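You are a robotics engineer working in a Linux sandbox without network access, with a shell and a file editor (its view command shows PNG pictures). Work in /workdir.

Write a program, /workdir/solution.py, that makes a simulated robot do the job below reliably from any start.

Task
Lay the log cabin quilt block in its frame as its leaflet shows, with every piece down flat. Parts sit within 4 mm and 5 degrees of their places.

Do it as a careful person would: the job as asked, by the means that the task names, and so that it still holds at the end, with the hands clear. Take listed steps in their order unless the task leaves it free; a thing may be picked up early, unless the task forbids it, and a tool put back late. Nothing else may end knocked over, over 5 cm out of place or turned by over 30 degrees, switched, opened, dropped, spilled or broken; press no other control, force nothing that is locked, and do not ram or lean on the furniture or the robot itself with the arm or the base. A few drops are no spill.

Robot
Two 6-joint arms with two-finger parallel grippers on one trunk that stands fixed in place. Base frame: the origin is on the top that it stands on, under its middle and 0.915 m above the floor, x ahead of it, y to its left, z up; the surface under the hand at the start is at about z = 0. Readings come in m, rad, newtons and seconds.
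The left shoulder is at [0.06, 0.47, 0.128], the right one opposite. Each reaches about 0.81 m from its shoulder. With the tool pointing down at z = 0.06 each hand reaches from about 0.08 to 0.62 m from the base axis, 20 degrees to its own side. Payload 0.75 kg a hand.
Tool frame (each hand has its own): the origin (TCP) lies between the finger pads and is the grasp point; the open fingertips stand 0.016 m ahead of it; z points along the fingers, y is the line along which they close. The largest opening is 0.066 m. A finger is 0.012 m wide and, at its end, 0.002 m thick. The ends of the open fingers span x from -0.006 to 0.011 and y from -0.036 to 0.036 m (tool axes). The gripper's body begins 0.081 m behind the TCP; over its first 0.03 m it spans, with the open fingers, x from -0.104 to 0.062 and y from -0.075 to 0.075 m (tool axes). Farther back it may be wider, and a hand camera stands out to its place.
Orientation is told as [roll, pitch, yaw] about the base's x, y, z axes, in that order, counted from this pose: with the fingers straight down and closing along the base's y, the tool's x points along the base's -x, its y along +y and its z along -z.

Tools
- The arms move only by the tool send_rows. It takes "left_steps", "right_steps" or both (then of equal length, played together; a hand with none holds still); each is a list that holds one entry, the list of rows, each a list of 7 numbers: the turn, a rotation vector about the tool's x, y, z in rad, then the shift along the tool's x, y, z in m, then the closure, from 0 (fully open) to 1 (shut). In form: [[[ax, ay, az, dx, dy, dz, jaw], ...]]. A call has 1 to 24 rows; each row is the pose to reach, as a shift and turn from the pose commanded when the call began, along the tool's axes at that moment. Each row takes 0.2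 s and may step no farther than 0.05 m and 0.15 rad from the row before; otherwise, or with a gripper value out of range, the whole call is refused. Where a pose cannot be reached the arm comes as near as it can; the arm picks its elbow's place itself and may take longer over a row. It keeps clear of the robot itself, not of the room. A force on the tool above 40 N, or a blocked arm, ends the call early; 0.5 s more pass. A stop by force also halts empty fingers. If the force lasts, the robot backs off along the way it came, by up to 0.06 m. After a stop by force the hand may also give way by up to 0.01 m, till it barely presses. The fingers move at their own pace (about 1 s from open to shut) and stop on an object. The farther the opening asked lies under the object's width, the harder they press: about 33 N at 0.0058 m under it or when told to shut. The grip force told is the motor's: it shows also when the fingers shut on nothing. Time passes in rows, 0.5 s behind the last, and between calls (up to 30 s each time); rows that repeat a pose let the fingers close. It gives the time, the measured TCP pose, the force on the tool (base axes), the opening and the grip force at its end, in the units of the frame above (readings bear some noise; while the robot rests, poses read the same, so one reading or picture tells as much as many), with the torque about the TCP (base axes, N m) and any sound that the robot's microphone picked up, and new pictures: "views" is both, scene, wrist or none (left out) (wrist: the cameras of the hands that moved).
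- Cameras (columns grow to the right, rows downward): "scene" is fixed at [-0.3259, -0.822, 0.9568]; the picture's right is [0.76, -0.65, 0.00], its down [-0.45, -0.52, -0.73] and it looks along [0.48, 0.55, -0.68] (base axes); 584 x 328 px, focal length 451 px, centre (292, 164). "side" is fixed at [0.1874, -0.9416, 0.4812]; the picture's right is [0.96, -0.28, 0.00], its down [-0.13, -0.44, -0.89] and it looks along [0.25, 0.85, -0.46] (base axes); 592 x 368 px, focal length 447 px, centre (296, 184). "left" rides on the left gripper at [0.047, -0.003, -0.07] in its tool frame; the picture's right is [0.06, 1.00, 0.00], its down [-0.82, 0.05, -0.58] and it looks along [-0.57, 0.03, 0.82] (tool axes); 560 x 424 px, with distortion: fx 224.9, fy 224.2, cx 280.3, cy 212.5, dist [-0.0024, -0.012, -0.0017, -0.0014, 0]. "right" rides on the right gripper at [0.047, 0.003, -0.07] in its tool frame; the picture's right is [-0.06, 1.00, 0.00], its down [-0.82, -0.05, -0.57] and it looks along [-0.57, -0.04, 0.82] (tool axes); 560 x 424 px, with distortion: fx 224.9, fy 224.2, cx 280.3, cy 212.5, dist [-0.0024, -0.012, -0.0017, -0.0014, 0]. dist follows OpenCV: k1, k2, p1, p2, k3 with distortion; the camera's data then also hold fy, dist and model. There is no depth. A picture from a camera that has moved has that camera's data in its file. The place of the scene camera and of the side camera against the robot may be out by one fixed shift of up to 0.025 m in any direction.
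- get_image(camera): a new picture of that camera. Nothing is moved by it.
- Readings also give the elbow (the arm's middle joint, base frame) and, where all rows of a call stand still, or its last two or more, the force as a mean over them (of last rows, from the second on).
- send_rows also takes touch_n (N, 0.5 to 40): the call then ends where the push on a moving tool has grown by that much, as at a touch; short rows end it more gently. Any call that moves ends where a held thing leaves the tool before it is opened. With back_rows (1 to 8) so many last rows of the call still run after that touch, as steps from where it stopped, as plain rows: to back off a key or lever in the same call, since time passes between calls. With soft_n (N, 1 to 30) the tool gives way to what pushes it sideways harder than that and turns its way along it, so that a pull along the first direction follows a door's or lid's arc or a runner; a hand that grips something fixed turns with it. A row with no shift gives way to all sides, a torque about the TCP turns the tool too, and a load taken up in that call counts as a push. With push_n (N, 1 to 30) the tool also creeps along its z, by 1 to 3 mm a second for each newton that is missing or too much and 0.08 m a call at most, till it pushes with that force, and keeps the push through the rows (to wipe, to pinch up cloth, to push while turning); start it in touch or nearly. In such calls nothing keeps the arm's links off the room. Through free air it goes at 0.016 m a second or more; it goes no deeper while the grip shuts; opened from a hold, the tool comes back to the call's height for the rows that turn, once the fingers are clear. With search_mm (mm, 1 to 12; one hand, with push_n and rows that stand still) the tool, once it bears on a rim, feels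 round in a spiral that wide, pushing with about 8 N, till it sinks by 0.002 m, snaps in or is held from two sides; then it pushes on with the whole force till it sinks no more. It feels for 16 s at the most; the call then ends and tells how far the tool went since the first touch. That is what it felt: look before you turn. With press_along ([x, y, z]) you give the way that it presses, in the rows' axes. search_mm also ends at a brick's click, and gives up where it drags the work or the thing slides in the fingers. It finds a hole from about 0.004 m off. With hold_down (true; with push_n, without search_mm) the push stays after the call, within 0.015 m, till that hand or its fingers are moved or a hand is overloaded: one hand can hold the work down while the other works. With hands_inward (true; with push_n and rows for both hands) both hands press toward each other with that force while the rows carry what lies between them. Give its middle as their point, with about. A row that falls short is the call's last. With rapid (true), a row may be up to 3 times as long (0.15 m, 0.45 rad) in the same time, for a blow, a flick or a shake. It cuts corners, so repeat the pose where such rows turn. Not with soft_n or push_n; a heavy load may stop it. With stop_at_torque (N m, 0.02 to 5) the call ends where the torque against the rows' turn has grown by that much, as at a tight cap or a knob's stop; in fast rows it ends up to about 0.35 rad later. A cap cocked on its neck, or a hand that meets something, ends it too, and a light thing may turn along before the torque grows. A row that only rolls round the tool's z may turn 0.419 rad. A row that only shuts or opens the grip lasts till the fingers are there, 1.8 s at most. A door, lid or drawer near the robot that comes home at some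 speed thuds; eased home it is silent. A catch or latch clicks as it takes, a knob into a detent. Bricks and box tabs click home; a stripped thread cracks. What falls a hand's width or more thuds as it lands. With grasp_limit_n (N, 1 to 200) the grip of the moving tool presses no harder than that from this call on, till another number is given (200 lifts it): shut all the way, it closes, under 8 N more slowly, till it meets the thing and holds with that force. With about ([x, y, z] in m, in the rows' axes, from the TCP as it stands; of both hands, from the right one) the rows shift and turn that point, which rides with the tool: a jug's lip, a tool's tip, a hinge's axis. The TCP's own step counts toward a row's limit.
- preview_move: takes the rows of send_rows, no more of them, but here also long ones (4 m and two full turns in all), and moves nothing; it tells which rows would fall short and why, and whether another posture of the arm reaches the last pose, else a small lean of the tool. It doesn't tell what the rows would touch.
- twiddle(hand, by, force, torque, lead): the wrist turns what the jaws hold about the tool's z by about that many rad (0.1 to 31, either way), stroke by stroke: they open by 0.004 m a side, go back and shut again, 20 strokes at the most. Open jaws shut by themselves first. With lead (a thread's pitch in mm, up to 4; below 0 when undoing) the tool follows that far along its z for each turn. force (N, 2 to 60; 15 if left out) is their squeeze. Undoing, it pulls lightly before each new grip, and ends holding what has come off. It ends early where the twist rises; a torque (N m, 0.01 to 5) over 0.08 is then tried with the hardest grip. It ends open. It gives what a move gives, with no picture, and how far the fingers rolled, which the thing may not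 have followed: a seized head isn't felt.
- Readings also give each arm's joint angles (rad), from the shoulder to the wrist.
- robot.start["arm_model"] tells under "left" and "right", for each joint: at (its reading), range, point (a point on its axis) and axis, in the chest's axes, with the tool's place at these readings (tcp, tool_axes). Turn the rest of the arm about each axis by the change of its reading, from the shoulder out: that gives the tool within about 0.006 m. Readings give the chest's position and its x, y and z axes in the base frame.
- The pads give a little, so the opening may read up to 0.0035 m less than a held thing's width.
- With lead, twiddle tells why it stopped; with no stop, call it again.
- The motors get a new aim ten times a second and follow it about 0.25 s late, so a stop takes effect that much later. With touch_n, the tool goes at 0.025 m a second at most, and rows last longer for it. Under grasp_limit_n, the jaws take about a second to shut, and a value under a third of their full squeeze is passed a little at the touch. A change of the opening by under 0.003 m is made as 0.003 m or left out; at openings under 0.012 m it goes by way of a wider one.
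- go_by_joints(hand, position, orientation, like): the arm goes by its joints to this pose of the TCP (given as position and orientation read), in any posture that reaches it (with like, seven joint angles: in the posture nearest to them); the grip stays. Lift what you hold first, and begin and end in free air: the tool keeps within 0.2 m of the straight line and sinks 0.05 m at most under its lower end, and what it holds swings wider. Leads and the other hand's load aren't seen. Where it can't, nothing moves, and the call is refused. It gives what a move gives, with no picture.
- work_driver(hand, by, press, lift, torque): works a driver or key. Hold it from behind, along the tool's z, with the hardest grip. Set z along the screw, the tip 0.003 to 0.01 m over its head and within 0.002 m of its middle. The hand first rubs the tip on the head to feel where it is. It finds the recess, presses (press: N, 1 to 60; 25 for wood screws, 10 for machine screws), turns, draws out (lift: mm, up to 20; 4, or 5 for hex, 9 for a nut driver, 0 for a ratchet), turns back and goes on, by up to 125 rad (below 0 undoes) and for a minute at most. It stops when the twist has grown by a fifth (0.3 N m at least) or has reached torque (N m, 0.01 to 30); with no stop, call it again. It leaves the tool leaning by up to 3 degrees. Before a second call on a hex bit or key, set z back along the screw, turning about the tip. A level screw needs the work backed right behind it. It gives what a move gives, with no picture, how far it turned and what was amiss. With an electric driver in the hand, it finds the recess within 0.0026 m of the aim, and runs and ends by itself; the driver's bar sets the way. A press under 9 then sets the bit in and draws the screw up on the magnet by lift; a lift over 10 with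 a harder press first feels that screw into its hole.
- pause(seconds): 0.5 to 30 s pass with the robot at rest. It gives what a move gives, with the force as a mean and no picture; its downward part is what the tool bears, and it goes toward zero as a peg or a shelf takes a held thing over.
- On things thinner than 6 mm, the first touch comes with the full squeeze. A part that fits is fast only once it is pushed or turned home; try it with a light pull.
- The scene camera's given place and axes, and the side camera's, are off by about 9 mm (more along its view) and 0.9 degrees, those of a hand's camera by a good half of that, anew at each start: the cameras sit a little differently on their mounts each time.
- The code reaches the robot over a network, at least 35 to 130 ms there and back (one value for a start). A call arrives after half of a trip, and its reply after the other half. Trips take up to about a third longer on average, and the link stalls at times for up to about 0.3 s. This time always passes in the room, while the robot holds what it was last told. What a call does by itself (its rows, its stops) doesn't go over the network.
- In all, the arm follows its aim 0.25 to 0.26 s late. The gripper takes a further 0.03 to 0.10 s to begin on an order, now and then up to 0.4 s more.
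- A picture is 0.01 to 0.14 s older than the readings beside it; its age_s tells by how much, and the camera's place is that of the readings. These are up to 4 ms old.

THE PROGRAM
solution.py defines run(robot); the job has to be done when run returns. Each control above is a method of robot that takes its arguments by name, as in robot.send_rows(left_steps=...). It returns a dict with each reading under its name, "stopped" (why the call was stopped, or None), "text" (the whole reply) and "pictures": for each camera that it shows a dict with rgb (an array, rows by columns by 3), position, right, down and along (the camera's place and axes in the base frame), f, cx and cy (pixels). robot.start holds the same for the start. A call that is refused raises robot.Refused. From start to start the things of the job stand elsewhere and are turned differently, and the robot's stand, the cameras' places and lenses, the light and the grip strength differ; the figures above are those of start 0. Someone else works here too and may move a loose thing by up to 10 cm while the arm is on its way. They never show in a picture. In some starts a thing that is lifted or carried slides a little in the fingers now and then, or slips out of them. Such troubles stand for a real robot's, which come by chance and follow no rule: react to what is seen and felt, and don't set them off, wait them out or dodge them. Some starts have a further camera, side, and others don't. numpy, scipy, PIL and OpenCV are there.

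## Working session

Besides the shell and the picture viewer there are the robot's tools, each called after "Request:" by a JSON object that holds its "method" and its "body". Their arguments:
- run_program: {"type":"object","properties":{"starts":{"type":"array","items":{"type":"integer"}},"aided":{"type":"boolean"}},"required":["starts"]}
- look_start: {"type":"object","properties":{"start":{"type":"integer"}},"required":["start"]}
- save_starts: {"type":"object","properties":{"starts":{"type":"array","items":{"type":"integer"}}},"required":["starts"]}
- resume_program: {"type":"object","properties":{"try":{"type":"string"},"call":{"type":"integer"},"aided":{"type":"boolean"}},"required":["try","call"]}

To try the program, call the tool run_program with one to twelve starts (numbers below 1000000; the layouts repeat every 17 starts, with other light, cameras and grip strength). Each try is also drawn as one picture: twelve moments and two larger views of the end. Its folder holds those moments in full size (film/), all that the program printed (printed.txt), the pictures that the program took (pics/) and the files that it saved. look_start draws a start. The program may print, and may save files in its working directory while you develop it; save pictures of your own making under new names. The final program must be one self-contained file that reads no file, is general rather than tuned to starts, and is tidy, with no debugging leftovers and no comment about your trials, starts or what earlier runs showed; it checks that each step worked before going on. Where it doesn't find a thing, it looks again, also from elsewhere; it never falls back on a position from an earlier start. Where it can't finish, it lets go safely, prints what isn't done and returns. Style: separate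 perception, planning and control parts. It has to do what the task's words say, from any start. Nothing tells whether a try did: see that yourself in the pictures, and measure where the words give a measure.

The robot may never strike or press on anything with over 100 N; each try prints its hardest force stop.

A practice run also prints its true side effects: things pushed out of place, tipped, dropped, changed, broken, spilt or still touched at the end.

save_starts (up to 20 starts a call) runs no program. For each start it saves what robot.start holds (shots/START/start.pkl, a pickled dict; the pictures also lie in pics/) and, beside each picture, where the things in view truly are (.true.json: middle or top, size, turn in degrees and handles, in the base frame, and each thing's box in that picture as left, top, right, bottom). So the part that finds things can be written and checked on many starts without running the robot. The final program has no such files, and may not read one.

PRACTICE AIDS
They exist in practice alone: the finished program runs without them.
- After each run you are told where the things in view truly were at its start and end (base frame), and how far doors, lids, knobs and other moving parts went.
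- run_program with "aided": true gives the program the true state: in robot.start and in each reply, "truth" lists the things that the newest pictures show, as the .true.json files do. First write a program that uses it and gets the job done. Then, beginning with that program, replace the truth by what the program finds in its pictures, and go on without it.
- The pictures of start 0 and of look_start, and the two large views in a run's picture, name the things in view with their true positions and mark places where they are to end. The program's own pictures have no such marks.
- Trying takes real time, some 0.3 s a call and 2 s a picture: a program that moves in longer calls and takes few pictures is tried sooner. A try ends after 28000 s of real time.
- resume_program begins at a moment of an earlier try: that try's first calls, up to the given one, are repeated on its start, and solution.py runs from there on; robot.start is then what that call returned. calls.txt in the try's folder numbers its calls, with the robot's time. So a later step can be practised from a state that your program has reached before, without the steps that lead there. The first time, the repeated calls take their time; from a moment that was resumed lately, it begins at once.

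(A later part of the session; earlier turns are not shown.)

View /workdir/v/o.jpg

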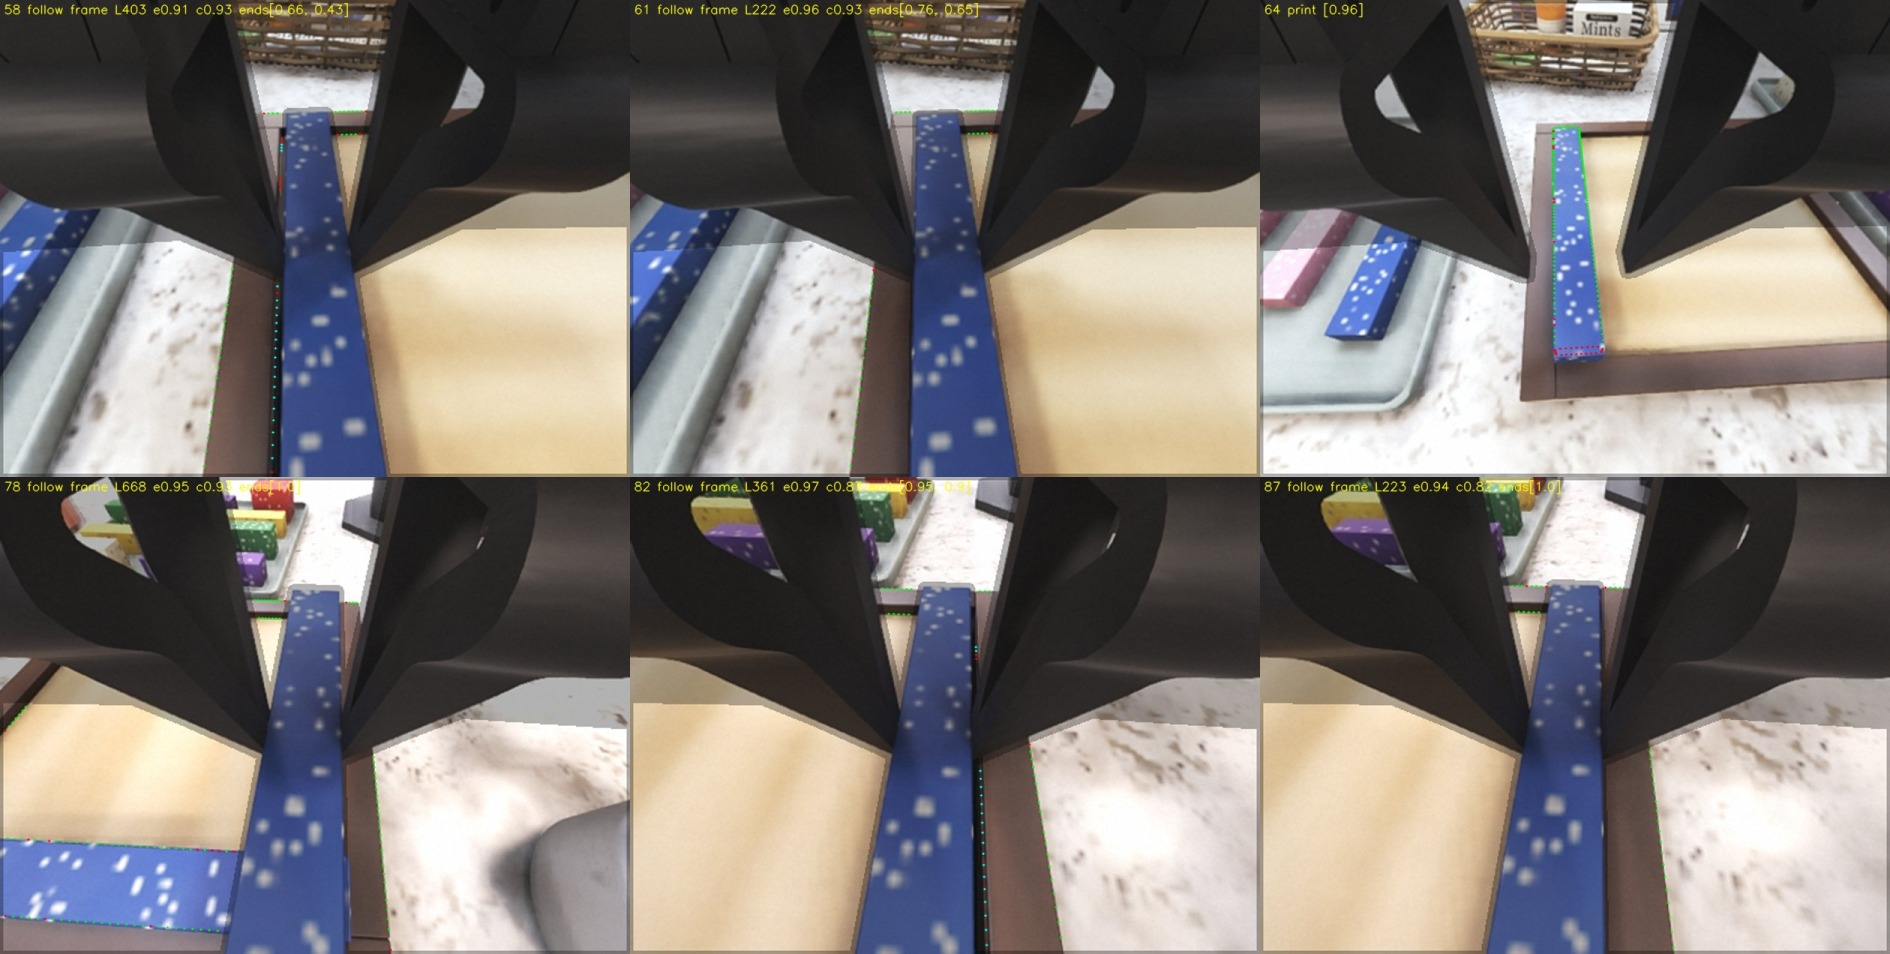

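```bash
cd /workdir && wc -l src/* dev/* && cat src/1_base.py src/2_perception.py
```

```text
     287 src/1_base.py
     528 src/2_perception.py
     225 src/3_scene.py
     134 src/4_control.py
     485 src/5_planning.py
      28 dev/a1.py
      48 dev/a2.py
      21 dev/a3.py
      18 dev/a4.py
      27 dev/a5.py
      13 dev/a6.py
      49 dev/a7.py
      25 dev/a8.py
       8 dev/a9.py
   29056 dev/b1.pkl
      30 dev/b1.py
       9 dev/b10.py
      23 dev/b11.py
      10 dev/b2.py
   37874 dev/b3.pkl
      48 dev/b3.py
      25 dev/b4.py
   36967 dev/b5.pkl
      17 dev/b5.py
      49 dev/b6.py
       5 dev/b7.py
      52 dev/b8.py
       9 dev/b9.py
      26 dev/basic.py
       5 dev/build.sh
      18 dev/c1.py
      10 dev/c2.py
      15 dev/d1.py
       7 dev/d2.py
      29 dev/d3.py
      13 dev/d4.py
      29 dev/d5.py
      32 dev/d6.py
      17 dev/e1.py
      15 dev/e10.py
       9 dev/e11.py
      12 dev/e12.py
      18 dev/e13.py
      12 dev/e14.py
      15 dev/e2.py
      20 dev/e3.py
      19 dev/e4.py
      23 dev/e5.py
      20 dev/e6.py
       9 dev/e7.py
      20 dev/e8.py
      10 dev/e9.py
       1 dev/extra.py
     116 dev/hooks.py
      24 dev/kin.py
      10 dev/leaf.py
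      52 dev/lib.py
      12 dev/ov.py
      10 dev/picks.pkl
      24 dev/snap.py
       7 dev/sub.py
      15 dev/sum.py
      18 dev/t1.py
      18 dev/t2.py
      10 dev/t2b.py
      12 dev/t3.py
      20 dev/vis0.py
  106822 total
"""Lay the log cabin quilt block in its frame.

The file has five parts: geometry, models (of the block and of the arms), perception, control and
planning.  Lengths are in metres, angles in radians, poses are 4 x 4 matrices in the base frame.
"""
from collections import namedtuple
from operator import itemgetter

import cv2
import numpy as np
from numpy.linalg import inv, norm
from scipy.ndimage import gaussian_filter1d
from scipy.spatial.transform import Rotation

MM = 1e-3
DEG = np.pi / 180


# ======================================================================================
# Geometry
# ======================================================================================

def pose(position=(0, 0, 0), rotation=None):
    result = np.eye(4)
    result[:3, 3] = position
    if rotation is not None:
        result[:3, :3] = rotation
    return result


def turn(vector):
    return Rotation.from_rotvec(vector).as_matrix()


def turn_of(rotation):
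    return Rotation.from_matrix(rotation[:3, :3]).as_rotvec()


def shift(x=0.0, y=0.0, z=0.0):
    return pose((x, y, z))


def spin(x=0.0, y=0.0, z=0.0):
    return pose(rotation=turn((x, y, z)))


def twist(step):
    return pose(step[:3], turn(step[3:]))


def level(position, yaw):
    return pose(position, turn((0, 0, yaw)))


def yaw_of(placement):
    return np.arctan2(placement[1, 0], placement[0, 0])


def tilt_of(placement):
    return np.arccos(np.clip(placement[2, 2], -1, 1))


def apply(placement, points):
    return np.asarray(points) @ placement[:3, :3].T + placement[:3, 3]


def difference(goal, now):
    """Shift and turn, in base axes, that lead from one pose to the other."""
    return np.r_[goal[:3, 3] - now[:3, 3], turn_of(goal[:3, :3] @ now[:3, :3].T)]


def displaced(placement, step):
    """The pose shifted, and turned about its own origin, in base axes."""
    return pose(placement[:3, 3] + step[:3], turn(step[3:]) @ placement[:3, :3])


def spread(across, up, tilt, yaw, along=None):
    """Six standard deviations of a pose, from millimetres and degrees."""
    return np.array([(across if along is None else along) * MM, across * MM, up * MM,
                     tilt * DEG, tilt * DEG, yaw * DEG])


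def wrap(angle, period=2 * np.pi):
    return (angle + period / 2) % period - period / 2


def unit(vectors):
    return vectors / np.maximum(norm(vectors, axis=-1, keepdims=True), 1e-12)


def ramp(value, zero, one):
    return np.clip((value - zero) / (one - zero), 0, 1)


FINGERS_DOWN = pose(rotation=np.diag([-1.0, 1.0, -1.0]))


def read_tool(reply, side):
    rotation = Rotation.from_euler('xyz', reply[side + '_orientation']).as_matrix()
    return pose(reply[side + '_position'], rotation) @ FINGERS_DOWN


# ======================================================================================
# Models
# ======================================================================================

class Mishap(Exception):
    """A step did not go as planned; it can be tried again."""


CELL = 25 * MM              # the pattern's grid
SEAM = 0.5 * MM             # a piece is this much smaller than its cells
FLOOR = 16 * MM             # height of the frame's floor
RIM_TOP = 23 * MM
RIM_SHOULDER = 21.5 * MM    # where the outline of the rounded rim shows
OPENING = 100.5 * MM        # half the width inside the rim
OUTSIDE = 118.25 * MM       # half the width of the frame
TRAY_FLOOR = 5 * MM
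WORK_DEPTH = 0.47           # what stands farther ahead is no part of the job

# The leaflet's view from above, in the order of its steps.  x and y are ranges of cells,
# x away from the robot and y to its left.
Entry = namedtuple('Entry', 'name colour x y height')
PATTERN = (
    Entry('long blue log', 'blue', (-4, 4), (3, 4), 15 * MM),
    Entry('short blue log', 'blue', (-4, -3), (-4, 3), 15 * MM),
    Entry('long pink log', 'pink', (-3, 4), (-4, -3), 15 * MM),
    Entry('short pink log', 'pink', (3, 4), (-3, 3), 15 * MM),
    Entry('long purple log', 'purple', (-3, 3), (2, 3), 23 * MM),
    Entry('short purple log', 'purple', (-3, -2), (-3, 2), 23 * MM),
    Entry('long yellow log', 'yellow', (-2, 3), (-3, -2), 23 * MM),
    Entry('short yellow log', 'yellow', (2, 3), (-2, 2), 23 * MM),
    Entry('long green log', 'green', (-2, 2), (1, 2), 31 * MM),
    Entry('short green log', 'green', (-2, -1), (-2, 1), 31 * MM),
    Entry('long cream log', 'cream', (-1, 2), (-2, -1), 31 * MM),
    Entry('short cream log', 'cream', (1, 2), (-1, 1), 31 * MM),
    Entry('red hearth square', 'red', (-1, 1), (-1, 1), 39 * MM),
)

Box = namedtuple('Box', 'centre half material')


class Body:
    """A rigid thing, made of boxes.  Its pose is None while it is not known."""

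    UNKNOWNS = 6
    pose = None

    @property
    def estimate(self):
        return self.pose

    def adjust(self, estimate, step):
        self.pose = displaced(estimate, step)


class Frame(Body):
    """A wooden slab with four rim bars.  Its origin is on the table, under its middle."""

    name = 'frame'
    on_frame = True

    def __init__(self):
        self.boxes = [Box(np.array([0, 0, FLOOR / 2]), np.array([OUTSIDE, OUTSIDE, FLOOR / 2]), 'wood')]
        width = 8.75 * MM
        middle = OUTSIDE - width
        for quarter in range(4):
            rotation = turn((0, 0, quarter * np.pi / 2))
            self.boxes.append(Box(rotation @ (middle, width, (FLOOR + RIM_SHOULDER) / 2),
                                  abs(rotation @ (width, middle, (RIM_SHOULDER - FLOOR) / 2)), 'rim'))


class Piece(Body):
    """A log or the hearth.  Its origin is its middle, x runs along it and z is up."""

    def __init__(self, entry):
        self.entry, self.name, self.colour = entry, entry.name, entry.colour
        cells = np.array([np.ptp(entry.x), np.ptp(entry.y)])
        self.size = np.array([cells.max() * CELL - SEAM, cells.min() * CELL - SEAM, entry.height])
        self.period = np.pi / 2 if cells[0] == cells[1] else np.pi      # this turn leaves it as it was
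        self.place = level((np.mean(entry.x) * CELL, np.mean(entry.y) * CELL, FLOOR + entry.height / 2),
                           0.0 if cells[0] >= cells[1] else np.pi / 2)
        self.boxes = [Box(np.zeros(3), self.size / 2, self.colour)]
        self.on_frame = False       # it rests on the frame and moves with it
        self.laid = False
        self.print = None           # what its top looked like when it was last taken

    def corners(self):
        return apply(self.pose, (np.indices((2, 2, 2)).reshape(3, -1).T - 0.5) * self.size)

    def freedom(self, along, across, up, tilt):
        """A spread, from how many millimetres the middle may shift and the ends may rise."""
        half = self.size[0] / 2
        return np.array([along, across, up, tilt / max(half, 0.05), tilt / half, across / half]) * MM


class Chain:
    """The kinematics of one arm, from the robot's own model."""

    JOINTS = [0, 1, 3, 4, 5, 6]
    STRAIGHTEST_ELBOW = 0.5

    def __init__(self, start, side):
        model, chest = start['arm_model'][side], np.asarray(start['chest position'])
        self.side = side
        self.rest = np.array(model['at'])[self.JOINTS]
        self.points = np.array(model['point'])[self.JOINTS] + chest
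        self.axes = unit(np.array(model['axis'])[self.JOINTS])
        self.tool = pose(model['tcp'] + chest, Rotation.from_matrix(np.transpose(model['tool_axes'])).as_matrix())
        self.shoulder = self.points[1]
        self.wrist = apply(inv(self.tool), self.points[4])
        stretched = self.rest.copy()
        stretched[2] = self.STRAIGHTEST_ELBOW
        self.span = norm(apply(self.forward(stretched)[0], self.wrist) - self.shoulder)

    def forward(self, angles):
        """The tool's pose and its Jacobian."""
        motion, points, axes = np.eye(4), [], []
        for point, axis, rotation in zip(self.points, self.axes, turn(self.axes * (angles - self.rest)[:, None])):
            points.append(apply(motion, point))
            axes.append(motion[:3, :3] @ axis)
            motion = motion @ pose(point - rotation @ point, rotation)
        tool = motion @ self.tool
        return tool, np.hstack([np.cross(axes, tool[:3, 3] - points), axes]).T

    def inverse(self, goal, angles):
        for _ in range(30):
            tool, jacobian = self.forward(angles)
            error = difference(goal, tool)
            if abs(error).max() < 1e-6:
                return angles
            step = np.linalg.solve(jacobian.T @ jacobian + 1e-6 * np.eye(6), jacobian.T @ error)
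            angles = angles + step / max(1, abs(step).max() / 0.2)
        raise Mishap('a pose is out of reach')

    def angles_in(self, reply):
        """The joint angles that give the pose read, which is finer than the angles read."""
        return self.inverse(read_tool(reply, self.side), np.array(reply[self.side + '_joint angles'])[self.JOINTS])

    def reaches(self, tool):
        return norm(apply(tool, self.wrist) - self.shoulder) <= self.span

    def drawn_in(self, tool):
        """The pose, moved level toward the shoulder if it is beyond reach."""
        out = apply(tool, self.wrist) - self.shoulder
        excess = norm(out[:2]) - np.sqrt(max(self.span ** 2 - out[2] ** 2, 0.01))
        return shift(*-unit(out[:2]) * max(excess, 0)) @ tool


class Calibration:
    """Where the middle between an arm's fingers truly is, for the angles that its motors read.

    The unknowns are the errors of the arm's foot, of its joints' zeros and of the hand, and a
    remainder that holds only nearby.
    """

    UNKNOWNS = 24
    FOOT, ZEROS, HAND, REMAINDER = (slice(first, first + 6) for first in range(0, UNKNOWNS, 6))
    SPREAD = np.r_[spread(3, 5, 0.4, 0), np.array([0.6, 0.6, 0.6, 2.6, 1.7, 2.6]) * DEG,
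                   spread(0.5, 2, 0.25, 0), spread(0.4, 0.4, 0.12, 0.1)]
    PADS = shift(x=3.5 * MM)        # their middle lies off the axis of the last joint

    def __init__(self, chain):
        self.chain, self.estimate = chain, np.zeros(self.UNKNOWNS)

    def adjust(self, estimate, step):
        self.estimate = estimate + step

    def _ends(self, estimate):
        foot = pose(self.chain.shoulder) @ twist(estimate[self.FOOT]) @ pose(-self.chain.shoulder)
        return foot, self.PADS @ twist(estimate[self.HAND]) @ twist(estimate[self.REMAINDER])

    def _tool(self, angles, estimate):
        foot, hand = self._ends(estimate)
        return foot @ self.chain.forward(angles + estimate[self.ZEROS])[0] @ hand

    def tool(self, angles):
        return self._tool(angles, self.estimate)

    def angles_for(self, tool, near):
        (foot, hand), zeros = self._ends(self.estimate), self.estimate[self.ZEROS]
        return self.chain.inverse(inv(foot) @ tool @ inv(hand), near + zeros) - zeros

    def jacobian(self, angles):
        tool = self.tool(angles)
        return np.transpose([difference(self._tool(angles, self.estimate + step), tool) / 1e-5
                             for step in 1e-5 * np.eye(self.UNKNOWNS)])


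# ======================================================================================
# Perception
# ======================================================================================

# Per material its shades, lit and shaded: hue and its tolerance in degrees, then the ranges of
# saturation and of brightness, where the table's white has brightness 1.
SHADES = {
    'blue': [(222, 12, 0.25, 1.0, 0.12, 2.0)],
    'purple': [(266, 14, 0.20, 1.0, 0.12, 2.0), (290, 28, 0.25, 1.0, 0.08, 0.45)],
    'green': [(125, 22, 0.18, 1.0, 0.12, 2.0)],
    'red': [(358, 7, 0.42, 1.0, 0.15, 2.0)],
    'yellow': [(55, 8, 0.22, 1.0, 0.70, 2.0), (43, 7, 0.50, 1.0, 0.30, 2.0)],
    'pink': [(322, 20, 0.06, 0.35, 0.85, 2.0), (346, 16, 0.20, 0.48, 0.30, 1.0)],
    'cream': [(0, 360, 0.0, 0.05, 1.02, 2.0), (52, 30, 0.025, 0.12, 0.85, 2.0), (46, 16, 0.08, 0.32, 0.50, 0.92)],
    'rim': [(0, 24, 0.06, 0.42, 0.15, 0.78)],
    'wood': [(40, 12, 0.12, 0.55, 0.65, 2.0)],
}
MATERIALS = list(SHADES)
PALE = ('pink', 'cream')    # these lose their hue where the picture is overexposed

# The outline of the finger on the tool's +y side as its camera sees it, y counted from the pad:
# along the inner back edge to the tip, then up the outer front edge and out along its carriage.
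FINGERTIP = 16 * MM
FINGER_OUTLINE = np.array([(-21.6, 4.7, -30), (-4.75, 0, 16), (4.75, 0, 16), (4.75, 3.1, 16),
                           (10.4, 15.1, -12), (13.0, 20.5, -24), (14.5, 70, -24)]) * MM

PROFILE_STEP = 0.5          # pixels between the samples across an edge


def table_white(rgb):
    """The colour of the table: the median of the bright pixels that have hardly any hue."""
    pixels = rgb.reshape(-1, 3).astype(np.float32)
    most, least = pixels.max(1), pixels.min(1)
    pale = (most - least < 0.14 * most) & (most < 253)
    pale &= least > 0.8 * np.percentile(least[pale], 90)
    return np.median(pixels[pale], axis=0)


def finger_outlines(opening):
    outline = FINGER_OUTLINE + (0, opening / 2, 0)
    return outline, outline * (1, -1, 1)


class Picture:
    """A hand camera's picture, freed of lens distortion, with the pose that it was taken from."""

    def __init__(self, data, white, calibration, angles, mount):
        self.calibration, self.angles, self.mount = calibration, angles, mount
        self.place()
        self.focal = np.array([data['f'], data.get('fy', data['f'])])
        self.centre = np.array([data['cx'], data['cy']])
        lens = np.array([[self.focal[0], 0, self.centre[0]], [0, self.focal[1], self.centre[1]], [0, 0, 1]])
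        self.extent = np.array(data['rgb'].shape[1::-1])
        maps = cv2.initUndistortRectifyMap(lens, np.asarray(data.get('dist', np.zeros(5)), float), None, lens,
< truncated lines 413-616 >
... // 2
    rows = np.arange(len(evidence)) * evidence.shape[1]
    mean, covariance = np.zeros(len(offset)), np.eye(len(offset)) * 1.5
    best = mean
    for blur in (5, 4, 3, 2, 1.5, 1):
        smooth = gaussian_filter1d(evidence, blur, axis=1)
        smooth[:, [0, -1]] = 0
        steps = random.multivariate_normal(mean, covariance + 1e-6 * np.eye(len(mean)), 1200)
        steps[0], steps[1] = 0, best
        columns = np.clip(steps @ jacobian.T / PROFILE_STEP + middle + 0.5, 0, 2 * middle).astype(int)
        merit = 80 * smooth.ravel()[columns + rows] @ weights / weights.sum() - 0.5 * ((steps + offset) ** 2).sum(1)
        elite = steps[np.argsort(-merit)[:50]]
        best, mean, covariance = elite[0], elite.mean(0), 1.5 * np.atleast_2d(np.cov(elite.T))
    return best


class Support(namedtuple('Support', 'length edges ends colour')):
    def confirms(self, ends, share):
        """The picture shows a piece there, with at least so many ends and that share of its edges."""
        return (self.length > 60 and self.edges > share and self.colour > share - 0.15
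                and sum(end > 0.35 for end in self.ends) >= ends and min(self.ends) > 0.12)


class Belief:
    """The covariance of the errors of some things' estimates, as a Kalman filter keeps it."""

    def __init__(self, things):
        ends = np.cumsum([thing.UNKNOWNS for thing in things])
        self.slots = {thing: slice(end - thing.UNKNOWNS, end) for thing, end in zip(things, ends)}
        self.covariance = np.zeros((ends[-1], ends[-1]))

    def fade(self, thing, kept):
        """Keeps only this share of each of the thing's errors."""
        shares = np.ones(len(self.covariance))
        shares[self.slots[thing]] = kept
        self.covariance *= np.outer(shares, shares)

    def loosen(self, effects):
        """Adds independent errors; effects tells per thing how each of them moves its unknowns."""
        root = np.zeros((len(self.covariance), next(iter(effects.values())).shape[1]))
        for thing, effect in effects.items():
            root[self.slots[thing]] = effect
        self.covariance += root @ root.T

    def unsettle(self, body, own, riders=()):
        """The body may have moved by a spread in its own axes, and the riders along with it."""
        motion = np.kron(np.eye(2), body.pose[:3, :3]) * own
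        self.loosen({each: np.r_[motion[:3] + np.cross(motion[3:].T, each.pose[:3, 3] - body.pose[:3, 3]).T,
                                 motion[3:]] for each in (body, *riders)})

    def put(self, body, placement, own):
        body.pose = placement
        self.fade(body, 0)
        self.unsettle(body, own)
        return self


class Fit:
    """Changes the estimates, as far as the belief allows, until the edges of the measured bodies
    lie on the picture's.  Its own unknowns are independent and counted in standard deviations."""

    FAINTEST_EDGE = 9

    def __init__(self, belief, picture, bodies, measured):
        self.belief, self.picture, self.bodies, self.measured = belief, picture, list(bodies), measured
        effect = np.zeros((1 + len(measured), 6, len(belief.covariance)))
        if picture.calibration in belief.slots:
            effect[0, :, belief.slots[picture.calibration]] = picture.calibration.jacobian(picture.angles)
        for rows, body in zip(effect[1:], measured):
            rows[:, belief.slots[body]] = np.eye(6)
        effect = np.vstack(effect)
        variances, axes = np.linalg.eigh(effect @ belief.covariance @ effect.T)
        deviations, axes = np.sqrt(variances[variances > 1e-12]), axes[:, variances > 1e-12]
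        self.root, self.gain = axes * deviations, belief.covariance @ effect.T @ axes / deviations
        self.first = {thing: thing.estimate for thing in belief.slots if thing.estimate is not None}
        self.moved, self.information = np.zeros(len(deviations)), np.eye(len(deviations))

    def _move(self, step):
        self.moved = self.moved + step
        changes = self.gain @ self.moved
        for thing, estimate in self.first.items():
            thing.adjust(estimate, changes[self.belief.slots[thing]])
        self.picture.place()

    def conclude(self, confirmed):
        """Adds what the picture told to the belief if it is confirmed, and else takes it all back."""
        if confirmed:
            self.belief.covariance -= self.gain @ (np.eye(len(self.moved)) - inv(self.information)) @ self.gain.T
        else:
            self._move(-self.moved)
        return confirmed

    def search(self, *bodies):
        """Coarse alignment of bodies that move as one, as far across the picture as they may be off."""
        for share, farthest in ((1, 35), (0.4, 12)):
            edges = Edges(self.picture, self.bodies, bodies)
            if len(edges.point) < 8:
                break
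            some = slice(None, None, 1 + len(edges.point) // 400)
            jacobian = edges.jacobian(self.measured)[some] @ self.root
            reach = int(min(farthest, share * (4 * np.percentile(norm(jacobian, axis=1), 90) + 3)))
            if reach > 4:
                weights = (edges.length / np.sqrt(edges.edge_length + 10))[some]
                ways = np.linalg.svd(jacobian * np.sqrt(weights)[:, None], full_matrices=False)[2][:6]
                self._move(best_step(edges.evidence(reach)[some], weights, jacobian @ ways.T, ways @ self.moved) @ ways)
        return self

    def refine(self):
        """Fine alignment of all together, by robust least squares."""
        for reach in (3, 2, 1.5):
            edges = Edges(self.picture, self.bodies, self.measured)
            if not len(edges.point):
                break
            offsets, strength = edges.offsets(reach)
            jacobian = edges.jacobian(self.measured)
            shared = 0.12 ** 2 + (0.12 * MM * norm(jacobian[:, :3], axis=1)) ** 2     # by a whole edge
            trust = edges.length / (5 * 0.4 ** 2 + edges.edge_length * shared)
            trust *= ramp(strength, self.FAINTEST_EDGE - 3, 25) * np.where(edges.alone, 1, 0.1)
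            jacobian, step = jacobian @ self.root, np.zeros(len(self.moved))
            for scale in np.array([1, 0.6, 0.4, 0.3]) * reach:
                weights = trust / (1 + ((offsets - jacobian @ step) / scale) ** 2) ** 2
                self.information = jacobian.T @ (jacobian * weights[:, None]) + np.eye(len(step))
                step = np.linalg.solve(self.information, jacobian.T @ (weights * offsets) - self.moved)
            self._move(step)
        return self

    def support(self, *bodies):
        """How far the picture bears the bodies out: the length of their edges in view, the share
        of it that is found, that share at each end in view, and the share of the right colour."""
        edges = Edges(self.picture, self.bodies, bodies)
        if len(edges.point) < 8:
            return Support(0, 0, [], 0)
        offsets, strength = edges.offsets(2)
        scale = self.picture.focal[0] / apply(inv(self.picture.camera), edges.point)[:, 2]
        tolerance = np.where(edges.alone, np.clip(0.6 * MM * scale, 1, 2), 2.5)
        found = (abs(offsets) < tolerance) & (strength > self.FAINTEST_EDGE)
        weights = edges.length * np.where(edges.alone, 1, 0.3)
        across = edges.normal[:, None] * np.c_[[2.5, 4, 5.5]]
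        inside, outside = edges.pixel[:, None] - across, edges.pixel[:, None] + across
        colour = np.zeros(len(found))
        for material in np.unique(edges.inside):
            mine = edges.inside == material
            colour[mine] = sample(self.picture.likeness(MATERIALS[material]), inside[mine]).max(1)
        ends = {}
        for edge in np.unique(edges.edge[edges.end != 0]):
            mine = edges.edge == edge
            if mine.sum() >= 4:
                within, beyond = (np.median(sample(self.picture.rgb, side[mine]), axis=(0, 1))
                                  for side in (inside, outside))
                shown = max(found[mine].mean() * ramp(norm(within - beyond), 8, 18), 0.7 * edges.merges[mine].mean())
                end = edges.end[mine][0]
                ends[end] = max(ends.get(end, 0), colour[mine].mean() * max(shown, 0.25))
        return Support(edges.length.sum(), np.average(found, weights=weights), list(ends.values()),
                       np.average(colour, weights=weights))


class Print:
    """The dots on a piece's top, as one picture shows them.  In later pictures they tell how the
    piece lies, also where its ends merge with what is behind them."""

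    STEP = 0.6 * MM
    MARGIN = 1.5 * MM
    FARTHEST_SLIDE = 40     # steps
    FAIR_MATCH, GOOD_MATCH = 0.55, 0.8

    def __init__(self, picture, piece):
        self.piece = piece
        self.points, self.strip = self._grid(0), self._grid(self.FARTHEST_SLIDE)
        self.shade, self.known = self._flattened(picture, piece.pose, self.points)

    def _grid(self, beyond):
        rows, columns = (self.piece.size[:2] / 2 - self.MARGIN) // self.STEP + (beyond, 0)
        x, y = np.mgrid[-rows:rows + 1, -columns:columns + 1] * self.STEP
        return np.dstack([x, y, np.full(x.shape, self.piece.size[2] / 2)])

    @staticmethod
    def _flattened(picture, placement, points):
        """The green, in which all prints show, at points of the top, and which of them are in view."""
        pixels = picture.project(apply(placement, points))
        shade = np.log(np.maximum(sample(picture.rgb, pixels)[..., 1], 0) + 20)
        return shade, np.float32(sample(picture.clear, pixels) > 0.99)

    @staticmethod
    def _dots(shade, known, blur):
        """The shade without its grain and without the slow changes of the light."""
        fine, coarse = (cv2.GaussianBlur(shade * known, (0, 0), width)
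                        / (cv2.GaussianBlur(known, (0, 0), width) + 1e-6) for width in (blur, 2.5 + blur))
        return (fine - coarse) * known

    def _slide(self, picture, placement):
        """The best match of the print, and its pose, among poses that differ by a slide lengthwise."""
        shade, clear = self._flattened(picture, placement, self.strip)
        seen, dots = self._dots(shade, clear, 1.5), self._dots(self.shade, self.known, 1.5)
        seen, dots = (np.tanh(image / (2 * dots.std() + 1e-6)) for image in (seen, dots))
        product, energy = (cv2.matchTemplate(*pair, cv2.TM_CCORR)[:, 0]
                           for pair in ((seen, dots), (seen ** 2, self.known)))
        matches = product / np.sqrt(np.maximum(energy, 0) * (dots ** 2).sum() + 1e-6)
        return matches.max(), placement @ shift((matches.argmax() - self.FARTHEST_SLIDE) * self.STEP)

    def _settle(self, picture, guess):
        """The match and the pose after least squares on the shades."""
        own, moved = self.piece.freedom(4, 2, 3, 6), np.zeros(6)
        own[3] = 1 * DEG
        for blur in (3, 3, 2, 2, 1.2, 1.2, 1.2):
            placement = guess @ twist(moved * own)
            shade, clear = self._flattened(picture, placement, self.points)
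            both = clear * self.known
            inner = cv2.erode(both, np.ones((3, 3))) > 0
            if inner.sum() < 0.4 * self.known.sum() + 1:
                return 0, guess
            seen, dots = (self._dots(image, both, blur) for image in (shade, self.shade))
            slope, points = np.dstack(np.gradient(seen, self.STEP))[inner], self.points[inner]
            seen, dots, rays = seen[inner], dots[inner], points - apply(inv(placement), picture.camera[:3, 3])
            push = np.c_[slope, -(slope * rays[:, :2]).sum(1) / rays[:, 2]]
            jacobian = np.c_[push, np.cross(points, push)] * own
            misses = dots * seen.std() / (dots.std() + 1e-9) - seen
            weights = 1 / (8 * np.pi * blur ** 2 * (misses.var() + 0.25 * misses ** 2) + 1e-12)
            moved += np.linalg.solve(jacobian.T @ (jacobian * weights[:, None]) + np.eye(6),
                                     jacobian.T @ (weights * misses) - moved)
        return seen @ dots / (norm(seen) * norm(dots) + 1e-9), guess @ twist(moved * own)

    def locate(self, picture, guess):
        """The pose, at the guess or slid and tipped from it, at which the print shows; else None."""
        match, placement = self._settle(picture, guess)
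        if match < self.GOOD_MATCH:
            tries = [self._slide(picture, guess @ shift(z=up * MM) @ spin(y=pitch * DEG))
                     for up in (-6, -3, 0, 3) for pitch in range(-24, 25, 3)]
            other = self._settle(picture, max(tries, key=itemgetter(0))[1])
            match, placement = max((match, placement), other, key=itemgetter(0))
        return placement if match >= self.FAIR_MATCH else None


def calibrate_mount(pictures, nominal):
    """The camera's true pose in the tool frame, from the outline of the fingers in pictures that
    are given as (picture, opening).  Returns it with the share of the outline that was found."""
    limits = spread(5, 5, 0.5, 0.5)
    views = []
    for picture, opening in pictures:
        points, tangents = [], []
        for outline, sense in zip(finger_outlines(opening), (1, -1)):
            for corner, count in ((0, 24), (1, 6), (3, 24)):
                side = outline[corner + 1] - outline[corner]
                points.append(outline[corner] + np.outer((np.arange(count) + 1) / (count + 1), side))
                tangents.append(np.tile(unit(side) * sense * MM, (count, 1)))
        views.append((picture, picture.rgb.max(2), np.vstack(points), np.vstack(tangents)))

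    def outline_in(picture, points, tangents, steps):
        mounts = nominal[:3, :3] @ Rotation.from_rotvec(steps[:, 3:] * limits[3:]).as_matrix()
        eyes = nominal[:3, 3] + steps[:, :3] * limits[:3]
        pixel, ahead = (picture.pixels((place - eyes[:, None]) @ mounts) for place in (points, points + tangents))
        return pixel, unit((ahead - pixel)[..., ::-1] * (1, -1))

    def contrast(steps, blur):
        shares = []
        for picture, brightness, points, tangents in views:
            smooth = cv2.GaussianBlur(brightness, (0, 0), blur)
            pixel, normal = outline_in(picture, points, tangents, steps)
            inside, outside = (sample(smooth, pixel + normal * sense * max(blur, 0.8)) for sense in (-1, 1))
            shares.append((outside - inside) / (abs(outside - inside) + 60))
        return np.hstack(shares)

    random = np.random.default_rng(0)
    mean, covariance = np.zeros(6), np.eye(6) * 1.5
    for blur in (8, 6, 4, 3, 2, 1.5, 1, 0.7, 0.5, 0.5, 0.5, 0.5):
        steps = random.multivariate_normal(mean, covariance, 1000)
        elite = steps[np.argsort(0.5 * (steps ** 2).sum(1) - 300 * contrast(steps, blur).mean(1))[:60]]
        mean, covariance = elite.mean(0), 2 * np.cov(elite.T)
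    mount = pose(nominal[:3, 3] + mean[:3] * limits[:3], nominal[:3, :3] @ turn(mean[3:] * limits[3:]))
    return mount, (contrast(mean[None], 0.5) > 0.2).mean()
```

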